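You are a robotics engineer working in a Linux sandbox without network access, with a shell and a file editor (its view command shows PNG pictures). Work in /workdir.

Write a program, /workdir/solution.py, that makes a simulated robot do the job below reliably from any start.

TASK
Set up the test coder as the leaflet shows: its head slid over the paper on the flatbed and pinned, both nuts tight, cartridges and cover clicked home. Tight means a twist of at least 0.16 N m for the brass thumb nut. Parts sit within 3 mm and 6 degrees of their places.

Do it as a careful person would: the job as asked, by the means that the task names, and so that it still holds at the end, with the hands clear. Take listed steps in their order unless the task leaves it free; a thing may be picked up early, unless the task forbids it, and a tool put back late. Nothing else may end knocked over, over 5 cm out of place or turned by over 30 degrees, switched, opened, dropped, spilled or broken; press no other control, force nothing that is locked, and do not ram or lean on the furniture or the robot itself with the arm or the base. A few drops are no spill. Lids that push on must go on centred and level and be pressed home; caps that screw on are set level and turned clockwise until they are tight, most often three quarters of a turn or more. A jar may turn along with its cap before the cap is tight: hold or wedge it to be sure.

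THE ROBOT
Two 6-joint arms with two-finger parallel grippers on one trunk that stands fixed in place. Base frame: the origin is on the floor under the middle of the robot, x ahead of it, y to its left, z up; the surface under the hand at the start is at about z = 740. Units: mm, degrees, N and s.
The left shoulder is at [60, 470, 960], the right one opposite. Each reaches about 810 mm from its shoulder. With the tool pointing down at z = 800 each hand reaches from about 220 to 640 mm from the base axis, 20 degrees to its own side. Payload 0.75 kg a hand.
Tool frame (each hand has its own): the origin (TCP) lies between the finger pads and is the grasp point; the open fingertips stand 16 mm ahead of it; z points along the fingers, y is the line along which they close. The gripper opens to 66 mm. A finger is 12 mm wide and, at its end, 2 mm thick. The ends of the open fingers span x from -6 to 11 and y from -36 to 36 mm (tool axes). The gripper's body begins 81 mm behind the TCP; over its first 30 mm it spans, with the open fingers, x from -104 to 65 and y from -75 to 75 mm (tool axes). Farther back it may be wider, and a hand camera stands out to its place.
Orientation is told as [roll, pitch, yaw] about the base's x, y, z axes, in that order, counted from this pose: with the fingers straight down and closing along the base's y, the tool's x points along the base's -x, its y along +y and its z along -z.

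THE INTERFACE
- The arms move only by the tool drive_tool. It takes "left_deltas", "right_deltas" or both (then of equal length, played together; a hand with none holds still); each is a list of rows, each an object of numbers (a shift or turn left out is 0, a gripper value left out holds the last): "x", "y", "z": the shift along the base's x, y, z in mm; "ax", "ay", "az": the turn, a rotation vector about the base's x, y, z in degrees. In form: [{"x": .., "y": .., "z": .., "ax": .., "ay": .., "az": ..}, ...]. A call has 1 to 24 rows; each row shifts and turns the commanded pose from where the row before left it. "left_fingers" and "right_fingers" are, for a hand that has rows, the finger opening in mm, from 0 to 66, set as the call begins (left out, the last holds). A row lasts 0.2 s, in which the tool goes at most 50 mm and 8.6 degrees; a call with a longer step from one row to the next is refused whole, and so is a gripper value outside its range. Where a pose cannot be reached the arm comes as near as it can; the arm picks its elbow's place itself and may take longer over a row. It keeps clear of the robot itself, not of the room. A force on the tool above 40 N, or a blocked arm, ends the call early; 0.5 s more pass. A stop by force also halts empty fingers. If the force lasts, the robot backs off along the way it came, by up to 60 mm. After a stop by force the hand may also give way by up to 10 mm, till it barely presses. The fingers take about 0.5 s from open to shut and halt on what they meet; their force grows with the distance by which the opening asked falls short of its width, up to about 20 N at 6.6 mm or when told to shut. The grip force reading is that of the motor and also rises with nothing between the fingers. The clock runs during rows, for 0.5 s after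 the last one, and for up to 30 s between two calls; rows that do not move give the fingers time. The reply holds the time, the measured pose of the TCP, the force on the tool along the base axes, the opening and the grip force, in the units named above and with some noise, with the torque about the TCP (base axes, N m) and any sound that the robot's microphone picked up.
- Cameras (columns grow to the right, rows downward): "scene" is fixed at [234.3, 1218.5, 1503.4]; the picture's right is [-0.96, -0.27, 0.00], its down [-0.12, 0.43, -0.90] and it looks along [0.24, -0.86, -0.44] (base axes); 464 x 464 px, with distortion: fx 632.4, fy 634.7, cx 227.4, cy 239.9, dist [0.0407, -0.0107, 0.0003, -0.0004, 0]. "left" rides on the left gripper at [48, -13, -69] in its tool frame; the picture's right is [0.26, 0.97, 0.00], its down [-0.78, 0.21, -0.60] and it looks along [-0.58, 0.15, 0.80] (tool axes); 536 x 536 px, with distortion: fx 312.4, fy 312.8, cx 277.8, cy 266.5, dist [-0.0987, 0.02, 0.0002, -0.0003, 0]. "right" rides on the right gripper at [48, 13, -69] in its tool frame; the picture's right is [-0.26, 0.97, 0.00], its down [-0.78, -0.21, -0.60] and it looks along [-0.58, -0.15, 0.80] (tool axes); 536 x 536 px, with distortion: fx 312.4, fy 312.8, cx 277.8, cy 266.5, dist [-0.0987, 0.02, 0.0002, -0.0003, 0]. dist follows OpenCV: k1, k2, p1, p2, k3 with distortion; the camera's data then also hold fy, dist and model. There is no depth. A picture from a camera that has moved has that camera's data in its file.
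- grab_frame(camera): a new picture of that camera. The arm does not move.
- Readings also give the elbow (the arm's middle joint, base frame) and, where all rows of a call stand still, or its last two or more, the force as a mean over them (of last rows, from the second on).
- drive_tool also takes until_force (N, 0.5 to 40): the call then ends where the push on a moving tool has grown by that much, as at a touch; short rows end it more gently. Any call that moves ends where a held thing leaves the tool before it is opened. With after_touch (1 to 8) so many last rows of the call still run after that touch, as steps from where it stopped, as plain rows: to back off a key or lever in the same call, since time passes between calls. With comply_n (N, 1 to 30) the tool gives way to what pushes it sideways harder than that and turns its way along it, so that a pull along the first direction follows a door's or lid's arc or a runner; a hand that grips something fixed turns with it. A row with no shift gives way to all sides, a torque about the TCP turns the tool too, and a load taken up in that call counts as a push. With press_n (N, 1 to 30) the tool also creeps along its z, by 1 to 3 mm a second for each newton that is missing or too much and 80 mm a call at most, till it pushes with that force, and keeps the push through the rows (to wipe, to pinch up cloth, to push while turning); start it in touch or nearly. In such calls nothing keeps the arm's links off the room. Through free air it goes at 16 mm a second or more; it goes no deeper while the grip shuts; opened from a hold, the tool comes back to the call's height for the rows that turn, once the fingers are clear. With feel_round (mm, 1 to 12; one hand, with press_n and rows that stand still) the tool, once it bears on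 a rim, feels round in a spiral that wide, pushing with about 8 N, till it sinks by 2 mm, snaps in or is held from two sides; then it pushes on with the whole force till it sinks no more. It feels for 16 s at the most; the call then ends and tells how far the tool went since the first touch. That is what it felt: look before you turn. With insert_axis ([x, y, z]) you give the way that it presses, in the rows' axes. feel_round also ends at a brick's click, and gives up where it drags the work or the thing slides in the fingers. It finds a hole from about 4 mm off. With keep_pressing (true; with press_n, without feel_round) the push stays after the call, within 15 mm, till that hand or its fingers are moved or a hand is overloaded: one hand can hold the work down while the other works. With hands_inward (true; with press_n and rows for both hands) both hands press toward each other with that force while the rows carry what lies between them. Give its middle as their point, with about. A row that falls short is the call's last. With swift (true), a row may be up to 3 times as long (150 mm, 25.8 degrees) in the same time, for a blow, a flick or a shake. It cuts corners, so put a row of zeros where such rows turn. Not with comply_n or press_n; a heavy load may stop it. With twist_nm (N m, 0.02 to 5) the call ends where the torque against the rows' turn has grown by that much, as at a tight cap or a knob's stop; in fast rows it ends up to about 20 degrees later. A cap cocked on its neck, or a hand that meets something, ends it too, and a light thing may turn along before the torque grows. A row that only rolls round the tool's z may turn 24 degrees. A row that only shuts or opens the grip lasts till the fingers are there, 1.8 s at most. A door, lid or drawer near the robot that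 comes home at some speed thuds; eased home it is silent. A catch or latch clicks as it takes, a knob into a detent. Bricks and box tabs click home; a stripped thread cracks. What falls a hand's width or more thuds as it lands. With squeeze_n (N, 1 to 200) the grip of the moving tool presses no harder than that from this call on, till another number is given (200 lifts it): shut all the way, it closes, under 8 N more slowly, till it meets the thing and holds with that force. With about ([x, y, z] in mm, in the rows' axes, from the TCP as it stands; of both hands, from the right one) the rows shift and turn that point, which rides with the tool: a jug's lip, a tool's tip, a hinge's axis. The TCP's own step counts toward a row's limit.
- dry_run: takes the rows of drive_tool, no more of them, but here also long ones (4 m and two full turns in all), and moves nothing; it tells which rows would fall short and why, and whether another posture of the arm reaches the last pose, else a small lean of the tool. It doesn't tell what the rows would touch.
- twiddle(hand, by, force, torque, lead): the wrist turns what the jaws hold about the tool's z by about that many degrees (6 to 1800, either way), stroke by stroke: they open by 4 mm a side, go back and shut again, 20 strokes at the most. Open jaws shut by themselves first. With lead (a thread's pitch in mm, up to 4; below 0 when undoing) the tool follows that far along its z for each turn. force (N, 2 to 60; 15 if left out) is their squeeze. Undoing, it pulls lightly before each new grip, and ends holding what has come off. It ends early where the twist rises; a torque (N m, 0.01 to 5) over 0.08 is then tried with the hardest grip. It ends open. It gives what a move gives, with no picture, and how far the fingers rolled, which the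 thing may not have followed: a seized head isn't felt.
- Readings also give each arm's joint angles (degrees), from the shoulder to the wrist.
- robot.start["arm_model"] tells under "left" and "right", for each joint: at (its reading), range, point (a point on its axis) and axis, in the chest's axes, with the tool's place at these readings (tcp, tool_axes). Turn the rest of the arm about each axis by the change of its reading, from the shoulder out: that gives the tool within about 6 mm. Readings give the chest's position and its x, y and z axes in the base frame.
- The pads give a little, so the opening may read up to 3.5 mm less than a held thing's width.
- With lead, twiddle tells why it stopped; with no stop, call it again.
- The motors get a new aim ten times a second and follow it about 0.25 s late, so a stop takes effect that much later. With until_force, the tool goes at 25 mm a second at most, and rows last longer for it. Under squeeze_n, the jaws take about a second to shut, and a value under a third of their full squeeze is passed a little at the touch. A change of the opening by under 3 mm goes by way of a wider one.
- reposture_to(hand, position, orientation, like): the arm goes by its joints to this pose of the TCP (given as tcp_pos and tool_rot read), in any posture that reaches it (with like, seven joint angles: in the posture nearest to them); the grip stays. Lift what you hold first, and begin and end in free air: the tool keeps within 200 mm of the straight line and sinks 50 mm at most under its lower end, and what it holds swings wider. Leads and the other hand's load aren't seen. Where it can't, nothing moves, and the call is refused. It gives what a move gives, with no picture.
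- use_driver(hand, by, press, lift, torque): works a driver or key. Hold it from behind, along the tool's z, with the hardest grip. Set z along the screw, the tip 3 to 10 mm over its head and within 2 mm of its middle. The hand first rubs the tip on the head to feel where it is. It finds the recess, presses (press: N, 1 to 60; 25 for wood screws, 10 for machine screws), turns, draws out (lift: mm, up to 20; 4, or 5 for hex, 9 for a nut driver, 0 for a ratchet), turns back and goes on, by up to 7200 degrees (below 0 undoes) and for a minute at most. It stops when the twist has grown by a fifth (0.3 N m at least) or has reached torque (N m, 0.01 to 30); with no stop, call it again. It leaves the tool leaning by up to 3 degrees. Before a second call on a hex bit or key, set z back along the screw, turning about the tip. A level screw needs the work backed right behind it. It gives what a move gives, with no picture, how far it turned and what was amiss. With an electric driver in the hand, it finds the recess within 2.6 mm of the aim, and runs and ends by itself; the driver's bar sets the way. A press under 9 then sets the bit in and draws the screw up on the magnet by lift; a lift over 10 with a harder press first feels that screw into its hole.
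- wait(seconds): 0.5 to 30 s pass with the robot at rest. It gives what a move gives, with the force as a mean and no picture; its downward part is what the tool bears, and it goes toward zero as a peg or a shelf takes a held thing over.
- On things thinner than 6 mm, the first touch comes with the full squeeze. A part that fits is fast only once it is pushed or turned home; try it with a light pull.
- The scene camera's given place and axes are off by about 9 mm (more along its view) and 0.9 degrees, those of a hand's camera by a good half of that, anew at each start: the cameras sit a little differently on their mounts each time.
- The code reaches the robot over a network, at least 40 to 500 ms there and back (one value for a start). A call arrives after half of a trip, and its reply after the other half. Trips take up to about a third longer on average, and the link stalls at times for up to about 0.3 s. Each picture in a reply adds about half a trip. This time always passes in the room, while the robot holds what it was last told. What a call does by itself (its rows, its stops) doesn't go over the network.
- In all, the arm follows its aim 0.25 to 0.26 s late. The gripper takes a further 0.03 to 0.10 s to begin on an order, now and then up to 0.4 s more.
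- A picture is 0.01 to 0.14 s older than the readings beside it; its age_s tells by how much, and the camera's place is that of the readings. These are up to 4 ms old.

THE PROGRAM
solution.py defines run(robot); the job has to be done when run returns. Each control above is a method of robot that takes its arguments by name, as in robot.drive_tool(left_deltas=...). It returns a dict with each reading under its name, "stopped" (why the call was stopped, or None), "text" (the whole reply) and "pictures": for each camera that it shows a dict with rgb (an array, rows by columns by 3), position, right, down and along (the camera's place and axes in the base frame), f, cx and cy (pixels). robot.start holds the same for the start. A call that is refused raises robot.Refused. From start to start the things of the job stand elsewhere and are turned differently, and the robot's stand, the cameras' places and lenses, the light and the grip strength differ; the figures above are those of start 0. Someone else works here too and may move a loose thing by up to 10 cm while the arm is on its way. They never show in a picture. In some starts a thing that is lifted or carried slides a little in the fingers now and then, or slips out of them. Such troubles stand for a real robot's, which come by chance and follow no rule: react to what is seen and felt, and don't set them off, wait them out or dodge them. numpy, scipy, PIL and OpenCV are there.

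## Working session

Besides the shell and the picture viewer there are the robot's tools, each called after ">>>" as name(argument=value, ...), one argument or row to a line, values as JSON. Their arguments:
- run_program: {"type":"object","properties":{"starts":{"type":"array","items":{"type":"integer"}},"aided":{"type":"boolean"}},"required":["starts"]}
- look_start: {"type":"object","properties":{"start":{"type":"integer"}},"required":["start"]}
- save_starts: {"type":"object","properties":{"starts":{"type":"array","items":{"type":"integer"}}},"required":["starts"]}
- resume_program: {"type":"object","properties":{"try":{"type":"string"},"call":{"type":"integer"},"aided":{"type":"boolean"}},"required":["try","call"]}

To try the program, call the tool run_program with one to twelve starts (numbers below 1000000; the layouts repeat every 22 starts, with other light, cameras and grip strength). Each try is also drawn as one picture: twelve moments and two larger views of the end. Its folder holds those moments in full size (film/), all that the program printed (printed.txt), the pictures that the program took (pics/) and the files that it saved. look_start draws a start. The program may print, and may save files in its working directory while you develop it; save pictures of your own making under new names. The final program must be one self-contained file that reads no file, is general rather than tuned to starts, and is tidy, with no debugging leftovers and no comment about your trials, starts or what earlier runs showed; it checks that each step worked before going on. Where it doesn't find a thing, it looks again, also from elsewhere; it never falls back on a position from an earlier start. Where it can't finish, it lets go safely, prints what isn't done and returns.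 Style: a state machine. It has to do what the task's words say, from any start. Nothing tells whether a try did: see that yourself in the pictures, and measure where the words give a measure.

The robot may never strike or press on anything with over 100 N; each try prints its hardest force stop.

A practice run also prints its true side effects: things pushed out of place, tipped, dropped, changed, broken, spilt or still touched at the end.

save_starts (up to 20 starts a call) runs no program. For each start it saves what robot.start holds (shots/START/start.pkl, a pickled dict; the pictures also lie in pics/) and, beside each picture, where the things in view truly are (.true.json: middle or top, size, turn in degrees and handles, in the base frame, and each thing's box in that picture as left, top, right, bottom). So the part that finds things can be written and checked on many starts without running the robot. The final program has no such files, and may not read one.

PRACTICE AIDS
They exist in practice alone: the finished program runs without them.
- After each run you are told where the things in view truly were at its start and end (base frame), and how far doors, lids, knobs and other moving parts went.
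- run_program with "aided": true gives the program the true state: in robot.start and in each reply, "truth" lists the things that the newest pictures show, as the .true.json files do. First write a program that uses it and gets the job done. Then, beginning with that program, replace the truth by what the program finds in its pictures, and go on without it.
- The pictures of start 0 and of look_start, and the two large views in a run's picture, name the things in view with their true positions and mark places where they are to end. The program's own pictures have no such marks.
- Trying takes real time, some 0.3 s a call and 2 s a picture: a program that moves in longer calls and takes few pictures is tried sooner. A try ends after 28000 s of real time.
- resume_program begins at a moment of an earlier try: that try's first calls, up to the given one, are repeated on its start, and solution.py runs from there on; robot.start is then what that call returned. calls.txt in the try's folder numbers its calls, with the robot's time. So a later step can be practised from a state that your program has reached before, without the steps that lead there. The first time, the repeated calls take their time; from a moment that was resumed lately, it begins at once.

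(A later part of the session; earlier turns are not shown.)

```bash
cd /workdir; cat src/p8_*.py src/p10_*.py
```

```text
from p7_parts import *  # local
# ---------------------------------------------------------------------------------------------
# The scene, free space and the choice of grasps.
# ---------------------------------------------------------------------------------------------

HOVER, LET_GO = 45.0, 9.0
SPARE_OPENINGS = ((20, 0), (10, 1.0))
SKEWS = [(a, 0, b) for a in (0, 12, -12, 24, -24, 34, -34) for b in (0, 14, -14) if a or b]
FINGER_ROOM, BODY_ROOM, ARM_ROOM, FAR = 1.5, 4.0, 42.0, 30.0


@functools.lru_cache(64)
def hand_points(opening):
    """Points over the hand in its tool frame, and the room that each needs."""
    sections = np.array(FINGER_SECTIONS)[::-1]
    fingers = []
    for z in (16, 11, 5, -2, -10, -19, -28, -38, -48, -58, -68):
        x0, x1, y0, y1 = (np.interp(z, sections[:, 0], sections[:, k]) for k in range(1, 5))
        ring = [(x, y) for x in np.linspace(x0, x1, 3 if z > -15 else 4) for y in (y0, y1)]
        fingers += [(x, side * (opening / 2 + y), z) for x, y in ring for side in (1, -1)]
    body = []
    for box in HAND_BOXES:
        spans = np.reshape(box, (3, 2))
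        points = grid(*(np.linspace(a, b, int((b - a) / 24) + 2) for a, b in spans))
        body += list(points[(points[:, :, None] == spans).any((1, 2))])
    return np.array(fingers + body), np.r_[[FINGER_ROOM] * len(fingers), [BODY_ROOM] * len(body)]


class Obstacles:
    """Convex solids on the table."""

    def __init__(self, shapes):
        self.solids = [planes for shape in shapes for planes in shape.solids]
        self.boxes = [(c.min(0), c.max(0)) for shape in shapes for c in shape.corners]

    def gaps(self, X, cap=FAR):
        """How far each point lies from the solids and the table, up to the cap."""
        flat = X.reshape(-1, 3)
        gaps = np.minimum(flat[:, 2], cap)
        x, y, z = flat.T.copy()
        low, high = flat.min(0) - cap, flat.max(0) + cap
        for planes, (a, b) in zip(self.solids, self.boxes):
            if (a < high).all() and (b > low).all():
                near = np.flatnonzero((z < b[2] + cap) & (x > a[0] - cap) & (x < b[0] + cap)
                                      & (y > a[1] - cap) & (y < b[1] + cap))
                gaps[near] = np.minimum(gaps[near], (flat[near] @ planes[:, :3].T + planes[:, 3]).max(1))
        return gaps.reshape(X.shape[:-1])

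    def room(self, arm, q, opening, load=None):
        """The least spare room round the arm at each of the joint vectors q."""
        points, needs = hand_points(round(opening))
        if load is not None:
            points, needs = np.vstack([points, load]), np.r_[needs, np.zeros(len(load))]
        chain = arm.calibration.chain(q)
        tools = arm.calibration.base @ chain.tool
        hand = self.gaps(points @ np.swapaxes(tools[:, :3, :3], 1, 2) + tools[:, None, :3, 3]) - needs
        forearm = apply(arm.calibration.base, np.linspace(chain.elbow, chain.wrist, 7, axis=1))
        return np.minimum(hand.min(1), self.gaps(forearm, ARM_ROOM + FAR).min(1) - ARM_ROOM)


class Scene:
    """What is known of the table, in the coder's frame."""

    def __init__(self):
        self.frame, self.head = coder_frame(), coder_head()
        self.head_y = HEAD_PARKED
        self.is_found = False
        self.leaflet = None
        self.table = None
        self.parts = []

    def placed_head(self):
        return self.head.at(pose((0, self.head_y, 0)))

    def coder(self):
        return self.frame + self.placed_head()

    def place_of(self, seat):
        return shifted(seat.pose, self.head_y * seat.is_on_head * EY)

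    def standing(self, but=None):
        """The shapes of all things on the table other than the coder."""
        shapes = [part.shape for part in self.parts if part.holder is None and part is not but]
        return shapes + ([] if self.leaflet is None else [LEAFLET.at(self.leaflet)])

    def solids(self, but=None):
        return [planes for shape in self.standing(but) for planes in shape.solids]

    def obstacles(self, but=None):
        return Obstacles([self.coder()] + self.standing(but))


def within_range(q):
    with np.errstate(invalid="ignore"):
        return ((q > JOINT_LOW) & (q < JOINT_HIGH)).all(-1)


def strain(q):
    """A cost for postures near full stretch, a straight wrist or a joint's end."""
    return ((np.maximum(0, 48 - q[:, 2]) / 14) ** 2 + (np.maximum(0, 30 - q[:, 4]) / 10) ** 2
            + (np.maximum(0, q[:, 4] - 114) / 8) ** 2 + (np.maximum(0, np.abs(q[:, 5]) - 155) / 12) ** 2)


def raised(T, height):
    T = T.copy()
    T[..., 2, 3] += height
    return T


def reach_costs(arm, tools):
    """What it costs the arm to stand at each tool pose; infinite where it cannot."""
    q = arm.calibration.joints(tools)
    lean = np.arccos(np.clip(-tools[:, 2, 2], -1, 1)) / RAD
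    return np.where(within_range(q) & (lean < 80), (lean / 30) ** 2 + strain(q), np.inf)


def way_costs(arm, obstacles, tools, opening, ways, load=None):
    """What it costs to come to each tool pose from the end of its way; infinite where it is barred."""
    stops = np.array([tools] * 3)
    stops[..., :3, 3] += np.multiply.outer((0, 0.45, 1), np.broadcast_to(ways, (len(tools), 3)))
    costs = np.maximum(reach_costs(arm, stops[0]), reach_costs(arm, stops[2]))
    q = arm.calibration.joints(stops)
    index = np.flatnonzero(np.isfinite(costs) & (np.ptp(q[:, :, 3:], axis=0).max(1) < 60))
    room = np.full(len(index), FAR)
    for postures in q:
        if len(index):
            room = np.minimum(room, obstacles.room(arm, postures[index], opening, load))
            index, room = index[room > 0], room[room > 0]
    result = np.full(len(tools), np.inf)
    result[index] = costs[index] + 2 * np.exp(-room / 2) + 0.3 * np.exp(-room / 10)
    return result


class Move:
    """A tool pose at which a hand takes or leaves a part, and the way from there to free air."""

    def __init__(self, cost, hand=None, tool=None, way=None, opening=None, grasp=None, place=None):
        self.cost, self.hand, self.tool, self.way = cost, hand, tool, way
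        self.opening, self.grasp, self.place = opening, grasp, place


NO_MOVE = Move(np.inf)


def cheapest(moves):
    return min(moves, key=lambda move: move.cost, default=NO_MOVE)


def pick_moves(hand, obstacles, kind, T, grasps, skews=((0, 0, 0),)):
    """For each grasp, the best way to take a part that lies at T.

    A skew turns the tool away from the grasp; the part then turns into it as the fingers shut.
    """
    best = [NO_MOVE] * len(grasps)
    places = T @ kind.twins
    aligned = places @ np.array([grasp.pose for grasp in grasps])[:, None]
    widths = np.array([grasp.width for grasp in grasps])
    for skew in skews:
        tools = aligned @ pose(PINCH, turn(skew)) @ pose(-PINCH)
        usable = (np.abs(aligned[..., 2, 1]) < kind.level_grip) & (tools[..., 2, 2] < -0.2)
        skewed = np.linalg.norm(skew) * RAD
        for width, (spare, price), upward in itertools.product(set(widths), SPARE_OPENINGS, (False, True)):
            opening = width / np.cos(skewed) + spare + 20 * np.sin(skewed)
            least = price + (skewed / 0.25) ** 2 + 0.2 * upward + 2 * max(0, opening - spare + 12 - OPEN) / 6
            wanting = np.array([move.cost > least + grasp.cost + 1.0 for move, grasp in zip(best, grasps)])
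            rows, columns = np.nonzero(usable & (wanting & (widths == width))[:, None])
            if len(rows) and opening - spare + 6 < OPEN and not (upward and skew[0]):
                chosen = tools[rows, columns]
                ways = HOVER * (np.tile(EZ, (len(rows), 1)) if upward else -chosen[:, :3, 2])
                costs = least + way_costs(hand, obstacles, chosen, min(opening, OPEN), ways)
                for k in np.flatnonzero(np.isfinite(costs)):
                    grasp = grasps[rows[k]]
                    if costs[k] + grasp.cost < best[rows[k]].cost:
                        best[rows[k]] = Move(costs[k] + grasp.cost, hand, chosen[k], ways[k], min(opening, OPEN), grasp,
                                             places[columns[k]])
    return best


def place_moves(hand, obstacles, places, grasps, lead):
    """For each grasp, the best way to set a part down at one of the places, from straight above."""
    best = [NO_MOVE] * len(grasps)
    tools = places @ np.array([grasp.pose for grasp in grasps])[:, None]
    widths = np.array([grasp.width for grasp in grasps])
    way = (lead + 15) * EZ
    for width in set(widths):
        rows, columns = np.nonzero((tools[..., 2, 2] < -0.2) & (widths == width)[:, None])
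        costs = way_costs(hand, obstacles, tools[rows, columns], width + LET_GO, way) if len(rows) else []
        for k in np.flatnonzero(np.isfinite(costs)):
            if costs[k] < best[rows[k]].cost:
                best[rows[k]] = Move(costs[k], hand, tools[rows[k], columns[k]], way, width + LET_GO, grasps[rows[k]],
                                     places[columns[k]])
    return best


def seat_moves(hand, obstacles, place, seat, grasps):
    """For each grasp, the best way to seat a part; a nut must be held along its axis to be turned."""
    moves = place_moves(hand, obstacles, place @ seat.kind.twins, grasps, seat.lead)
    return [NO_MOVE if seat.kind is NUT and grasp.pose[2, 2] > -0.997 else move for grasp, move in zip(grasps, moves)]


def free_spots(scene, obstacles, radius):
    """Places on the table or the flatbed with that much room round them."""
    spots = grid(*(np.arange(low + radius + 25, high - radius - 25, 26) for low, high in scene.table), [0])
    spots[:, 2] = ground(spots)
    ring = np.vstack([np.c_[circle(0, 0, r, 10), np.zeros(10)] for r in (radius / 2, radius)])
    X = spots[:, None] + ring
    spots = spots[((ground(X) == spots[:, 2:]) & ~on_rack(X)).all(1)]
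    columns = spots[:, None] + np.vstack([ring + z * EZ for z in (12, 35, 60)])
    return spots[obstacles.gaps(columns, 12).min(1) > 10]


class Relay:
    """Places to set a part down so that it can be taken anew for one of the `onward` ways to seat it.

    Where no such way can follow, a place counts by how near to upright the part rests there.
    """

    DEAD_END = 20.0

    def __init__(self, scene, obstacles, kind, onward):
        self.kind, self.obstacles = kind, obstacles
        self.onward = sorted(onward, key=lambda way: way.cost + way.grasp.cost)[:60]
        spots = free_spots(scene, obstacles, kind.radius)
        from_robot = np.linalg.norm(apply(inverse(onward[0].hand.calibration.base), spots)[:, :2], axis=1)
        self.spots = spots[np.argsort(from_robot)[:160]]
        self.stances = [spin(heading) @ stance for stance in kind.stances
                        for heading in range(0, 360 // len(kind.twins) if abs(stance[2, 2]) > 0.9 else 360, 20)]
        then = np.full((len(self.stances), len(self.spots)), self.DEAD_END)
        for way in self.onward:
            then = np.minimum(then, self.reach(way.hand, way.grasp) + way.cost + way.grasp.cost)
        askew = np.array([1 - stance[2, 2] for stance in self.stances])
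        self.extra = 2 * askew[:, None] * (kind is not PIN) + (np.abs(self.spots[:, 1]) < 50 + kind.radius)
        self.then = then

    def turns(self, stance, grasp):
        """The twins of a stance in which the part can be held with this grasp."""
        places = stance @ self.kind.twins
        tools = places @ grasp.pose
        return places[(np.abs(tools[:, 2, 1]) < self.kind.level_grip) & (tools[:, 2, 2] < -0.25)]

    def reach(self, hand, grasp, wanted=True):
        """For each stance and spot, what it costs the hand to hold the part there."""
        costs = np.full((len(self.stances), len(self.spots)), np.inf)
        for row, stance, columns in zip(costs, self.stances, np.broadcast_to(wanted, costs.shape)):
            tools = self.turns(stance, grasp) @ grasp.pose
            if len(tools) and columns.any():
                tools = np.repeat(tools[None], columns.sum(), 0)
                tools[..., :3, 3] += self.spots[columns, None]
                row[columns] = reach_costs(hand, tools.reshape(-1, 4, 4)).reshape(columns.sum(), -1).min(1)
        return costs

    def estimate(self, hand, grasp):
        hopeful = self.then + self.extra < self.then.min() + 5
        return min((self.reach(hand, grasp, hopeful) + self.then + self.extra).min(), self.DEAD_END)

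    def best_move(self, hand, grasp):
        costs = self.reach(hand, grasp) + self.then + self.extra
        best, tried = NO_MOVE, 0
        for row, column in zip(*np.unravel_index(np.argsort(costs, axis=None)[:300], costs.shape)):
            if costs[row, column] >= best.cost - 0.7 or tried > (12 if best.cost < self.DEAD_END else 50):
                break
            places = pose(self.spots[column]) @ self.turns(self.stances[row], grasp)
            (move,) = place_moves(hand, self.obstacles, places, [grasp], 15)
            if move.cost < np.inf:
                tried += 1
                then = [self.DEAD_END]
                for taker in (hand, hand.other):
                    ways = [way for way in self.onward if way.hand is taker]
                    if ways:
                        picks = pick_moves(taker, self.obstacles, self.kind, move.place, [way.grasp for way in ways])
                        then += [pick.cost + way.cost for pick, way in zip(picks, ways)]
                move.cost += min(then) + self.extra[row, column]
                best = cheapest([best, move])
        return best
from p9_find import *  # local
# ---------------------------------------------------------------------------------------------
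# A hand: an arm that looks with its camera and finds its way round things.
# ---------------------------------------------------------------------------------------------

PARKED = np.array([0, -15, 100, 0, 95, 0.0])
TRAVEL_ROOM, TRAVEL_HEIGHT = 20.0, 90.0
IN_FINGERS = (2.0, 0.6, 2.0, 1.5, 4.0, 1.5)


class Trouble(Exception):
    """A step did not work out; the state machine decides what to do about it."""


class Hand(Arm):
    def __init__(self, robot, name, scene):
        super().__init__(robot, name)
        self.scene = scene
        self.other = None
        self.part, self.grip = None, None
        self.is_parked = False
        self.table_tone = np.zeros(3)
        self.last_view = None

    @property
    def is_calibrated(self):
        return len(self.calibration.sightings) >= 4

    def view_of(self, picture):
        view = View(picture)
        self.q = solve(view.told @ inverse(MOUNTS[self.name]), self.side)
        view.q, view.opening, view.table_tone = self.q, self.opening, self.table_tone
        self.mask_fingers(view)
        view.pose = self.tool @ self.calibration.mount
        self.last_view = view
        return view

    def mask_fingers(self, view):
        view.blind = grow(view.seen_from(self.calibration.mount).outline_mask(finger_solids(view.opening)), 4)

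    def snap(self):
        return self.view_of(self.robot.grab_frame(camera=self.name)["pictures"][self.name])

    def find_own_mount(self, views):
        mount, share = find_mount(views, MOUNTS[self.name])
        if share > 0.4:
            self.calibration.place(mount=mount)
            for view in views:
                self.mask_fingers(view)

    def find_coder(self, view):
        """Finds the coder with no earlier knowledge of its place."""
        view.pose = view.told
        fits = [fit_coder(view, self.scene.coder(), guess, search=True) for guess in flatbed_guesses(view)]
        fit = max(fits, key=lambda each: each.share * min(each.expected, 200))
        if fit.share < 0.55 or fit.expected < 150:
            return False
        view.pose = inverse(fit.pose) @ view.told
        level = spin(turn_of(inverse(fit.pose))[2])
        self.calibration.place(shifted(level, (view.eye - apply(level, view.told[:3, 3])) * (1, 1, 0) - TABLE_HEIGHT * EZ))
        self.calibration.learn(self.q, view.pose, 4 * fit.covariance)
        return True

    def screens(self, but=None):
        """The solids, other than the coder, that may hide something from this hand's camera."""
        return self.scene.solids(but) + ([] if self.part is None else self.part.shape.at(self.tool).solids)

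    def orient(self, view, free=True, with_head=True):
        """Corrects the view's pose, and the hand's, by the coder's edges in it."""
        coder = self.scene.coder() if with_head else self.scene.frame
        others = self.screens() + ([] if with_head else self.scene.placed_head().solids)
        fit = fit_coder(view, coder, np.eye(4), others, search=not self.is_calibrated)
        if fit.share < 0.5 and fit.expected > 100 and self.is_calibrated:
            fit = fit_coder(view, coder, np.eye(4), others, search=True)
        view.share, view.expected = fit.share, fit.expected  # dev
        if fit.share < 0.5 or fit.share * fit.expected < 40:
            say('   orient failed %.2f %.0f' % (fit.share, fit.expected))  # dev
            return False
        measured, doubt = inverse(fit.pose) @ view.pose, 4 * fit.covariance
        before = self.tool  # dev
        if free:
            self.calibration.learn(self.q, measured, doubt)
        tool = self.calibration.tool(self.q)
        predicted, noise = tool @ self.calibration.mount, Calibration.READING_NOISE * (1 if free else 25)
        view.pose = displaced(predicted, noise @ np.linalg.solve(noise + doubt, difference(measured, predicted)))
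        self.trim = difference(view.pose @ inverse(self.calibration.mount), tool)
        say('   orient %.2f %.0f' % (fit.share, fit.expected), difference(self.tool, before))  # dev
        return True

    def fit_held(self, view):
        """Corrects where the held part lies: it can slide between the pads and pivot on them."""
        part, pinch = self.part, pose(PINCH)
        slip = to_vector(inverse(pinch) @ part.pose @ self.grip.pose @ pinch) * (1, 0, 1, 0, 1, 0)

        def slipped(pivot):
            return pinch @ from_vector(slip + (0, 0, 0, 0, pivot, 0)) @ inverse(self.grip.pose @ pinch)

        best, merit = None, 0.4
        for pivot in (0, 6, -6, 15, -15, 28, -28):
            if abs(pivot) < 10 or merit < 0.55:
                fit = fit_shape([view.seen_from(self.calibration.mount)], part.kind.shape, slipped(pivot), IN_FINGERS,
                                (14, 9, 6, 4, 3, 2), pinch)
                if fit.share - 0.06 * (pivot != 0) > merit:
                    best, merit = fit, fit.share - 0.06 * (pivot != 0)
        view.held_fit = fit.pose if best is None else best.pose  # dev
        say('   held %.2f %.0f' % (merit, fit.expected), to_vector(inverse(pinch) @ view.held_fit @ self.grip.pose @ pinch), 'foot', view.held_fit[:3, 3] - part.pose[:3, 3])  # dev
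        if best is not None:
            part.pose = best.pose

    def look(self, free=True, with_head=True):
        view = self.snap()
        if self.part is not None and free:
            self.fit_held(view)
        if self.calibration.sightings:
            self.orient(view, free, with_head)
        else:
            self.find_coder(view)
        return view

    def sees(self, view, part):
        """Tells whether the view shows a part about where it should be, and corrects its pose."""
        solids = in_the_way([view], part.middle, part.kind.radius, self.scene.coder().solids + self.screens(part))
        fit = fit_resting([view], part.kind, part.pose, solids, (10, 6, 4, 3, 2))
        say('   sees', part.kind.name, '%.2f %.2f %.0f' % (fit.likeness, fit.share, fit.expected), difference(fit.pose, part.pose))  # dev
        view.target = (part.kind.name, fit.pose)  # dev
        if fit.likeness > 0.5:
            part.pose = fit.pose
        return fit.likeness > 0.5

    def load(self):
        return None if self.part is None else apply(self.part.pose, self.part.kind.skin)

    def route(self, goal, opening):
        """The postures to swing through on a free way to the goal, or None."""
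        obstacles, load = self.scene.obstacles(), self.load()
        ends = np.array([self.q, goal])
        end_rooms = np.minimum(obstacles.room(self, ends, opening, load), TRAVEL_ROOM)
        end_places = self.calibration.tool(ends)[:, :3, 3]
        height = TRAVEL_HEIGHT + (0 if self.part is None else self.part.kind.radius)

        def is_free(a, b, widening):
            q = np.linspace(a, b, int(np.abs((b - a) * (1, 1, 1, 0.5, 0.5, 0.3)).max() / 2) + 2)
            places = self.calibration.tool(q)[:, :3, 3]
            off = np.linalg.norm(places[:, None] - end_places, axis=2)
            if (places[:, 2] < np.minimum(end_places[:, 2] - 10 + 3 * widening * off, height).min(1)).any():
                return False
            return (obstacles.room(self, q, opening, load) > np.minimum(end_rooms - 3 + widening * off, TRAVEL_ROOM).min(1)).all()

        def stops(q, widening):
            lifted = [q - (0, lift, 0, 0, 0, 0) for lift in (5, 12, 24)]
            lifted += list(self.calibration.joints(np.array([raised(self.calibration.tool(q), up) for up in (30, 65, 110)])))
            drawn_in = [q + (0, -lift, bend, 0, 0, 0) for lift, bend in ((14, 16), (30, 32))] + [np.r_[q[0], PARKED[1:]]]
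            return [q] + [p for p in lifted + drawn_in if np.isfinite(p).all() and p[4] < JOINT_HIGH[4] and is_free(q, p, widening)]

        def length(way):
            steps = np.abs(np.diff(way, axis=0))
            return steps.max(1).sum() + 0.1 * steps.sum()

        for widening in (0.15, 0.05):
            for way in sorted(([self.q, a, b, goal] for a, b in itertools.product(stops(self.q, widening), stops(goal, widening))),
                              key=length):
                if is_free(way[1], way[2], widening):
                    return [b for a, b in zip(way, way[1:]) if np.abs(b - a).max() > 1e-6]
        return None

    def travel(self, goal, opening=None):
        """Goes to a posture round whatever is in the way, with the other hand parked."""
        if not np.isfinite(goal).all():
            raise Trouble("out of the " + self.name + " hand's reach")
        self.other.park()
        self.is_parked = False
        self.trim = np.zeros(6)
        way = self.route(goal, max(self.opening, opening or 0)) if self.scene.is_found else [goal]
        if way is None:
            raise Trouble("no free way for the " + self.name + " hand")
        if way and not self.swing(way, 1.0 if self.part is None else 0.7, opening):
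            raise Trouble("the " + self.name + " hand was stopped on its way")

    def park(self):
        if not self.is_parked:
            was, self.other.is_parked = self.other.is_parked, True
            try:
                self.travel(PARKED)
            finally:
                self.other.is_parked = was
            self.is_parked = True

    def withdraw(self, distance=HOVER):
        """Goes up or back, whichever leaves more room."""
        tools = np.array([[shifted(self.tool, share * distance * unit(EZ - back * self.tool[:3, 2]))
                           for share in (0.25, 0.5, 0.75, 1)] for back in (0, 0.4, 1, 2.5, 20)])
        q = self.joints_of(tools)
        reached = np.isfinite(q).all(2)
        room = np.full(reached.shape, -5.0)
        room[reached] = self.scene.obstacles().room(self, q[reached], self.opening, self.load())
        self.glide(tools[np.argmax(np.minimum(room, 4).sum(1) - 0.2 * np.arange(len(tools))), -1], 10.0, free=False, rest=0)

    def joints_of(self, tools):
        return np.array([self.joints(T) for T in tools.reshape(-1, 4, 4)]).reshape(tools.shape[:-2] + (6,))

    def outlooks(self, height):
        """Postures from which the camera looks down on this hand's part of the table."""
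        placings = grid((280, 380, 480), np.arange(-100, 600, 130), np.arange(-90, 91, 45), (0, 22))
        q = solve(np.array([pose((x, -self.side * y, TABLE_HEIGHT + height), turn(heading * EZ) @ turn(tilt * EY) @ FINGERS_DOWN)
                            for x, y, heading, tilt in placings]), self.side)
        q = q[within_range(q)]
        q = q[strain(q) < 1]
        return q[self.scene.obstacles().room(self, q, OPEN) > TRAVEL_ROOM] if self.scene.is_found else q

    def sights(self, postures, points):
        """How well each of the points would show from each posture, from 0 to 1."""
        solids = self.scene.coder().solids + self.scene.solids()
        merits = np.zeros((len(postures), len(points)))
        for merit, camera in zip(merits, self.calibration.tool(postures) @ self.calibration.mount):
            view = self.last_view.seen_from(camera)
            index = np.flatnonzero(view.shows(view.project(points), 25))
            index = index[~hidden(view.eye, points[index], solids)]
            merit[index] = np.minimum(1, 420 / np.linalg.norm(points[index] - view.eye, axis=1)) ** 3
        return merits

    def look_round(self, points, need, height=300):
        """Yields views from ever new postures, each showing most of what still needs to be seen."""
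        postures = self.outlooks(height)
        marks = self.scene.coder().edges[::25, Shape.PLACE] + 3 * EZ
        merits = self.sights(postures, np.vstack([points, marks]))
        merits, anchors = merits[:, :len(points)], 0.15 + np.minimum(merits[:, len(points):].mean(1) / 0.35, 1)
        fresh = np.ones(len(postures))
        while fresh.any():
            gains = fresh * np.minimum(merits, need).sum(1) / (1 + np.abs(postures - self.q).max(1) / 200)
            k = np.argmax(gains * (1 if self.is_calibrated else anchors ** 2))
            if gains[k] < 0.004 * len(points) and self.is_calibrated:
                return
            fresh[k] = 0
            self.travel(postures[k], OPEN)
            view = self.look()
            need[:] = np.maximum(0, need - self.sights(self.q[None], points)[0])
            yield view
```

```bash
cd /workdir; cat src/p11_*.py src/p12_*.py
```

```text
from p10_hand import *  # local
# ---------------------------------------------------------------------------------------------
# Taking, setting down and fitting parts.
# ---------------------------------------------------------------------------------------------


SLANT, SLANT_REACH = 4.5, 2.3
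DIAGONALS = unit([(0.8, 1, 0), (-0.8, -1, 0), (-0.8, 1, 0), (0.8, -1, 0)])
SPIRAL = np.array([turn(52 * k * EZ)[:, 0] * (0.6 + 0.16 * k) * (k < 17) for k in range(1, 18)])


class Missing(Trouble):
    """A part is not where it was thought to be."""

    def __init__(self, part, place):
        super().__init__("the " + part.kind.name + " is not where it was")
        self.part, self.place = part, place


class Handler(Hand):
    def __init__(self, robot, name, scene):
        super().__init__(robot, name, scene)
        self.width = 0.0

    def grasp(self):
        return Grasp(inverse(self.part.pose), self.width)

    def check_hold(self):
        if self.opening < self.width - 7:
            part, self.part = self.part, None
            raise Missing(part, apply(self.tool, part.middle))

    def pick(self, part, move):
        """Takes a part up. Tells whether it still lay as the move was planned for."""
        before = part.pose
        self.travel(self.joints(shifted(move.tool, move.way)), move.opening)
        if not self.sees(self.look(), part):
            raise Missing(part, part.middle)
        change = part.pose @ inverse(before)
        if np.linalg.norm(apply(change, move.tool[:3, 3]) - move.tool[:3, 3]) > 7:
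            return False
        goal = change @ move.tool
        self.glide(shifted(goal, 0.3 * move.way))
        say('  pick miss1', self.miss(shifted(goal, 0.3 * move.way)))  # dev
        self.glide(shifted(goal, 0.1 * move.way), 5.0)
        say('  pick miss2', self.miss(shifted(goal, 0.1 * move.way)))  # dev
        self.glide(goal, 3.0, free=False)
        say('  pick miss3', self.miss(goal))  # dev
        off = (inverse(goal) @ self.tool @ np.r_[PINCH, 1])[:3] - PINCH
        self.set_fingers(0)
        say('  shut', round(self.opening, 1), 'of', move.grasp.width)  # dev
        if abs(self.opening - move.grasp.width + 1) > 5:
            self.set_fingers(move.opening)
            self.withdraw()
            raise Trouble("the " + part.kind.name + " did not come between the fingers")
        self.part, self.grip, self.width, part.holder = part, move.grasp, move.grasp.width, self
        part.pose = shifted(inverse(move.grasp.pose), -off * (1, 0, 1))
        self.withdraw()
        self.check_hold()
        self.look()
        return True

    def over(self, place, height):
        """The tool pose that holds the part this far above a place."""
        return raised(place, height) @ inverse(self.part.pose)

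    def offset(self, place):
        """Where the held part's foot is, from a place."""
        return (self.tool @ self.part.pose)[:3, 3] - place[:3, 3]

    def let_go(self, T):
        part, self.part = self.part, None
        part.pose, part.holder = T, None
        self.set_fingers(self.width + LET_GO)

    def set_down(self, move):
        part = self.part
        self.travel(self.joints(self.over(move.place, 30)))
        self.check_hold()
        self.look()
        self.glide(self.over(move.place, 6))
        self.glide(self.over(move.place, -1), 2.5, free=False)
        say('  set down', self.offset(move.place))  # dev
        self.let_go(shifted(move.place, self.offset(move.place) * (1, 1, 0)))
        part.restings += 1
        self.withdraw()

    def height(self, place):
        return self.offset(place)[2]

    def bear_down(self, depth, force, sideways=np.zeros((1, 3))):
        """Lowers the held part, then keeps that force on it while it goes along the sideways shifts."""
        down = np.outer((0.4, 0.8, 1, 1), depth * -EZ if np.isscalar(depth) else depth)
        forces = force * np.r_[0, 0, 0.5, np.ones(1 + len(sideways))]
        self.rub(self.part.pose[:3, 3], np.vstack([down, down[-1] + sideways]), forces)

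    def enter(self, place, lead, way=None):
        """Feels for the opening with the held part and tells whether its foot went in.

        It goes round in a spiral, or it leans one way and slides that way until its lower edge catches.
        """
        start = place if way is None else displaced(place, np.r_[-SLANT_REACH * way, SLANT * np.cross(EZ, way)])
        self.glide(self.over(start, lead + 10), 5.0)
        self.look()
        self.glide(self.over(start, lead + 5.5), 4.0)
        self.glide(self.over(start, lead + 3), 3.0)
        miss = self.offset(start) - lead * EZ  # dev
        self.bear_down((lead - 0.7) * EZ - self.offset(start), 3.0,
                       SPIRAL if way is None else np.outer(np.linspace(0.8, 2 * SLANT_REACH + 1.5, 7), way))
        say('  TRY', self.part.kind.name, way, 'miss', miss, 'slid', self.offset(place) - lead * EZ, self.force[2])  # dev
        for _ in range(3):
            if self.is_blocked or self.height(place) < lead - 4.5:
                break
            self.bear_down(self.offset(place) * (-0.5, -0.5, 0) - 2.5 * EZ, 2.5)
            say('    pushed', self.offset(place) - lead * EZ, self.force[2])  # dev
        return self.height(place) < lead - (4.5 if self.is_blocked else 3.0)

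    def lift_off(self, place, height):
        self.glide(raised(self.tool, height - self.height(place)), 5.0, free=False)
        self.check_hold()

    def press_home(self, place, clicks):
        """Presses the entered part down to its place and tells whether it got there."""
        if self.height(place) > 7:
            self.glide(self.over(place, 3), 3.0, free=False)
        for attempt, force in enumerate((6, 10, 14, 18, 22) if clicks else (4, 5, 7, 9, 12)):
            is_high = self.height(place) > (5 if clicks or attempt == 0 else 0)
            self.bear_down(np.clip(self.height(place) + 0.5, 0, 4), force, SPIRAL if is_high else np.zeros((1, 3)))
            say('  PRESS', force, self.offset(place), self.force[2], self.has_clicked)  # dev
            if self.has_clicked if clicks else self.height(place) < 1.2 and self.is_blocked:
                return True
        return False

    def fit(self, seat, move):
        part, place = self.part, move.place
        self.travel(self.joints(self.over(place, seat.lead + 15)))
        self.check_hold()
        self.look()
        if part.kind is NUT:
            return self.tighten(place, seat.lead)
        self.has_clicked = False
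        for way in (None, *DIAGONALS[:2], None, *DIAGONALS[2:], None, *DIAGONALS):
            if self.enter(place, seat.lead, way) and self.press_home(place, seat.clicks):
                break
            self.lift_off(place, seat.lead + 15)
        else:
            raise Trouble("the " + part.kind.name + " does not go in")
        self.bear_down(0, -2.0)
        self.let_go(place)
        part.seat = seat
        self.withdraw()
        self.sees(self.look(), copy.copy(part))

    def tighten(self, place, lead):
        part = self.part
        self.roll(-150 - self.side * self.q[5])
        place = place @ spin(turn_of(inverse(place) @ self.tool @ part.pose)[2])
        self.glide(self.over(place, lead + 10), 5.0)
        self.look()
        self.glide(self.over(place, lead + 5.5), 4.0)
        self.glide(self.over(place, lead + 3), 3.0)
        self.bear_down((lead - 0.7) * EZ - self.offset(place), 3.0, 0.7 * SPIRAL)
        say('  NUT on', self.offset(place), self.force)
        def truth():
            r = self.robot.grab_frame(camera=self.name)
            return [(t['centre'], t['yaw']) for t in r['truth'] if 'nut' in t['name'] and t['centre'][2] > 770]
        height = self.height(place)
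        for stroke in range(12):
            before = self.q[5]
            self.roll(150 - self.side * self.q[5], twist_nm=0.25)
            say('  STROKE', round(abs(self.q[5] - before)), self.offset(place), self.force, 'twist %.2f' % self.twist, round(self.opening, 1), self.reply['stopped'], truth())
            if self.reply['stopped'] or abs(self.twist) > 0.15:
                for _ in range(3):
                    self.roll(6, 3)
                    say('   MORE', self.q[5], self.force, 'twist %.2f' % self.twist, truth())
                if abs(self.twist) > 0.15:
                    break
            height = max(0, min(height, self.height(place)) - 0.4)
            self.roll(-150 - self.side * self.q[5], fingers=self.width + LET_GO)
            self.glide(self.over(place, height), 3.0)
            self.set_fingers(0)
            self.bear_down(0.5, 2.0)
        self.let_go(place)
        self.withdraw()
        self.sees(self.look(), copy.copy(part))

    def measure_head(self, view):
        """Finds how far along its rail the head stands."""
        scene = self.scene
        fit = fit_shape([view], scene.head, pose((0, scene.head_y, 0)), (0.3, 10, 0.3, 0.1, 0.1, 0.1), (16, 10, 6, 4, 3, 2),
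                        pose((HOLDER_X, scene.head_y, HOLDER_TOP)), scene.frame.solids + self.screens())
        say('   head %.2f %.0f' % (fit.share, fit.expected), to_vector(fit.pose))  # dev
        if fit.share > 0.5 and fit.expected > 30:
            scene.head_y = fit.pose[1, 3]
        return fit.share > 0.5 and fit.expected > 30

    def slide_head(self, move, target):
        """Grips the head and slides it along its rail."""
        scene, start = self.scene, self.scene.head_y
        self.travel(self.joints(shifted(move.tool, move.way)), move.opening)
        self.measure_head(self.look())
        goal = shifted(move.tool, (scene.head_y - start) * EY)
        self.glide(shifted(goal, 0.2 * move.way))
        self.glide(goal, 4.0, free=False)
        self.set_fingers(0)
        say('  shut', round(self.opening, 1), 'of', move.grasp.width, self.miss(goal))  # dev
        gripped_at, lead = self.tool[1, 3] - scene.head_y, 0.0
        for _ in range(6):
            way = target - scene.head_y
            if abs(way) < 0.5:
                break
            self.glide(shifted(goal, (target - start + lead * np.sign(way)) * EY), 8.0 if abs(way) > 8 else 1.0, free=False)
            scene.head_y = self.tool[1, 3] - gripped_at
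            lead += (target - scene.head_y) * np.sign(way)
            say('  slid', round(scene.head_y, 2), 'lead', round(lead, 1), self.force, self.reply.get('sound'), self.reply['stopped'])  # dev
        self.set_fingers(move.opening)
        self.withdraw()
        self.measure_head(self.look(with_head=False))
from p11_handling import *  # local
# ---------------------------------------------------------------------------------------------
# The job, as a state machine. Each state is a method that returns the next state.
# ---------------------------------------------------------------------------------------------

REGRASP_COST = 3.0
SLIDE = "slide the head over the paper"
STEPS = GUIDE_SEATS + NUT_SEATS + [ROLLER_SEAT, SLIDE, PIN_SEAT] + BAY_SEATS + [COVER_SEAT, EYE_SEAT]
WITHIN_REACH = np.array([(170.0, 780.0), (-720.0, 740.0)])
HEAD_GRASPS = [grasp for grip in (((RAIL_X, 0, 116), EX, 40, 0.5), ((HOLDER_X, 31, 60), EX, 49), ((HOLDER_X, -31, 60), EX, 49),
                                  ((HOLDER_X, RING_Y, 60), EX, 29)) for grasp in grasps_round(*grip) if grasp.pose[2, 2] < -0.3]


class Job:
    def __init__(self, robot):
        self.robot, self.scene = robot, Scene()
        self.hands = [Handler(robot, name, self.scene) for name in ("left", "right")]
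        self.hands[0].other, self.hands[1].other = self.hands[::-1]
        self.steps = list(STEPS)
        self.hand, self.move, self.is_direct = None, None, False
        self.lost_at = None
        self.troubles = 0

    def run(self):
        state = self.survey
        while state is not None:
            say('STATE', state.__name__, 'cpu %.0f' % time.process_time())  # dev
            try:
                state = state()
            except Trouble as trouble:
                say('TROUBLE', trouble)  # dev
                state = self.after(trouble)

    def after(self, trouble):
        self.troubles += 1
        if isinstance(trouble, Missing):
            self.scene.parts.remove(trouble.part)
            self.lost_at = trouble.place
        if self.troubles > 4:
            print("Not done:", trouble)
            return None
        return self.recover

    def recover(self):
        for hand in self.hands:
            if hand.part is not None:
                self.hand = hand
                hand.withdraw()
                return self.carry
        return self.choose

    def cells(self, area, pitch):
        cells = grid(*(np.arange(low, high + 1, pitch) for low, high in area), [12])
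        return cells + np.outer(ground(cells), EZ)

    def survey(self):
        scene, left = self.scene, self.hands[0]
        views = {hand: [hand.view_of(self.robot.start["pictures"][hand.name])] for hand in self.hands}
        for hand in self.hands:
            hand.find_own_mount(views[hand])
        if not left.find_coder(views[left][0]):
            for posture in left.outlooks(330)[::7]:
                left.travel(posture, OPEN)
                if left.find_coder(left.snap()):
                    break
            else:
                raise Trouble("the coder is not to be seen")
        scene.is_found = True
        left.other.calibration.place(left.calibration.base)
        area = WITHIN_REACH + left.calibration.base[:2, 3:]
        cells = self.cells(area + ((70, -40), (80, -60)), 33)
        need = np.full(len(cells), 2.0)
        for hand in self.hands:
            for view in itertools.islice(hand.look_round(cells, need), 6):
                views[hand].append(view)
                if scene.leaflet is None and len(views[hand]) > 3:
                    leaflet, match = find_leaflet(views[hand], scene.coder())
                    scene.leaflet = leaflet if match > 0.6 else None
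            hand.set_fingers(24)
            views[hand].append(hand.look())
            hand.find_own_mount(views[hand])
            for view in views[hand]:
                view.pose = hand.calibration.tool(view.q) @ hand.calibration.mount
            hand.table_tone[:] = table_tone(views[hand], cells - 11 * EZ, scene.coder().solids + scene.solids())
        views = views[left] + views[left.other]
        scene.table = table_extent(views, scene, area)
        scene.parts.append(Part(ROLLER, ROLLER_IN_RACK))
        find_parts(views, scene, scene.table)
        say('table', scene.table.ravel(), 'leaflet', None if scene.leaflet is None else to_vector(scene.leaflet), [(p.kind.name, p.middle) for p in scene.parts])  # dev
        return self.choose

    def loose(self, kind):
        return [part for part in self.scene.parts if part.kind is kind and part.seat is None]

    def choose(self):
        if not self.steps:
            return self.finish
        if self.steps[0] is SLIDE:
            return self.slide
        return self.fetch if self.loose(self.steps[0].kind) and self.lost_at is None else self.search

    def search(self):
        """Looks for a missing part: where it was lost first, then all over the table."""
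        scene, count = self.scene, len(self.scene.parts)
        areas = [(scene.table, 33, 300)]
        if self.lost_at is not None:
            near = np.clip(self.lost_at[:2, None] + (-140, 140), scene.table[:, :1], scene.table[:, 1:])
            areas.insert(0, (near, 16, 220))
        self.lost_at = None
        for area, pitch, height in areas:
            cells, views = self.cells(area, pitch), []
            need = np.full(len(cells), 2.0)
            for hand in sorted(self.hands, key=lambda each: each.side * apply(inverse(each.calibration.base), cells).mean(0)[1]):
                for view in itertools.islice(hand.look_round(cells, need, height), 6):
                    views.append(view)
                    find_parts(views[-3:], scene, area)
                    if len(scene.parts) > count and (self.steps[0] is SLIDE or self.loose(self.steps[0].kind)):
                        say('found', [(p.kind.name, p.middle) for p in scene.parts[count:]])  # dev
                        return self.choose
        raise Trouble("a part is not to be found")

    def ways_to_seat(self, obstacles):
        seat = self.steps[0]
        moves = [seat_moves(hand, obstacles, self.scene.place_of(seat), seat, seat.kind.grasps) for hand in self.hands]
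        return [move for each in moves for move in each if move.cost < np.inf]

    def ways_to_take(self, part):
        """The best move to take a part with, its cost up to the seat, and whether it leads straight there."""
        obstacles = self.scene.obstacles(part)
        onward = self.ways_to_seat(obstacles)
        if not onward:
            raise Trouble("no way to fit the " + part.kind.name)
        then = {(way.hand, way.grasp): way.cost for way in onward}
        for skews in ([(0, 0, 0)], SKEWS):
            moves = [move for hand in self.hands
                     for move in pick_moves(hand, obstacles, part.kind, part.pose, part.kind.grasps, skews) if move.cost < np.inf]
            if moves:
                break
        options = [(move.cost + then.get((move.hand, move.grasp), np.inf), True, move) for move in moves]
        detour = REGRASP_COST * (1 + part.restings)
        if min(options, key=lambda option: option[0], default=[0])[0] > cheapest(onward).cost + cheapest(moves).cost + detour:
            relay = Relay(self.scene, obstacles, part.kind, onward)
            for move in sorted(moves, key=lambda move: move.cost)[:70]:
                if move.cost + detour + relay.then.min() < min(option[0] for option in options):
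                    options.append((move.cost + detour + relay.estimate(move.hand, move.grasp), False, move))
        return min(options, key=lambda option: option[0], default=(np.inf, False, NO_MOVE))

    def fetch(self):
        (cost, self.is_direct, move), part = min(((self.ways_to_take(part), part) for part in self.loose(self.steps[0].kind)),
                                                 key=lambda option: option[0][0])
        if cost == np.inf or part.restings > 4:
            self.steps.pop(0)  # dev
            raise Trouble("no way to take the " + part.kind.name)
        self.hand = move.hand
        say('FETCH', part.kind.name, move.hand.name, 'cost %.1f %.1f' % (cost, move.cost), 'direct' if self.is_direct else 'staged', 'width', move.grasp.width, 'lean %.0f' % angle_between(move.tool[:3, 2], -EZ), part.middle)  # dev
        return self.carry if move.hand.pick(part, move) else self.fetch

    def carry(self):
        hand, seat, scene = self.hand, self.steps[0], self.scene
        obstacles = scene.obstacles()
        if self.is_direct:
            (self.move,) = seat_moves(hand, obstacles, scene.place_of(seat), seat, [hand.grasp()])
            if self.move.cost < np.inf:
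                return self.fit
        self.move = Relay(scene, obstacles, seat.kind, self.ways_to_seat(obstacles)).best_move(hand, hand.grasp())
        if self.move.cost == np.inf:
            raise Trouble("nowhere to set the " + seat.kind.name + " down")
        return self.rest

    def rest(self):
        say('REST cost %.1f' % self.move.cost, to_vector(self.move.place), 'lean %.0f' % angle_between(self.move.tool[:3, 2], -EZ))  # dev
        self.hand.set_down(self.move)
        return self.choose

    def fit(self):
        say('FIT', self.steps[0].kind.name, 'cost %.1f' % self.move.cost, 'lean %.0f' % angle_between(self.move.tool[:3, 2], -EZ), 'q', self.hand.joints(self.move.tool))  # dev
        part = self.hand.part
        self.hand.fit(self.steps[0], self.move)
        part.seat = self.steps.pop(0)
        self.troubles = 0
        return self.choose

    def slide(self):
        scene, start = self.scene, self.scene.head_y
        if abs(start) < 1.0:
            self.steps.pop(0)
            return self.choose
        for share in (1, 0.6, 0.35):
            target, options = start * (1 - share), []
            for hand in self.hands:
                costs = 0
                for scene.head_y in (target, (start + target) / 2, start):
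                    tools = pose((0, scene.head_y, 0)) @ np.array([grasp.pose for grasp in HEAD_GRASPS])
                    obstacles = scene.obstacles()
                    costs = costs + np.concatenate([way_costs(hand, obstacles, tools[k:k + 1], grasp.width + 12, HOVER * EZ)
                                                    for k, grasp in enumerate(HEAD_GRASPS)])
                options += [Move(cost / 3 + grasp.cost, hand, tool, HOVER * EZ, grasp.width + 12, grasp)
                            for cost, tool, grasp in zip(costs, tools, HEAD_GRASPS)]
            move = cheapest(options)
            if move.cost < (7 if share == 1 else np.inf):
                say('SLIDE', move.hand.name, 'cost %.1f' % move.cost, 'to', target, 'width', move.grasp.width, 'lean %.0f' % angle_between(move.tool[:3, 2], -EZ))  # dev
                move.hand.slide_head(move, target)
                self.slides = getattr(self, 'slides', 0) + 1  # dev
                if self.slides > 3: return None  # dev
                return self.choose
        raise Trouble("no way to grip the head")

    def finish(self):
        for hand in self.hands:
            hand.park()
        return None


def run(robot):
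    Job(robot).run()
```

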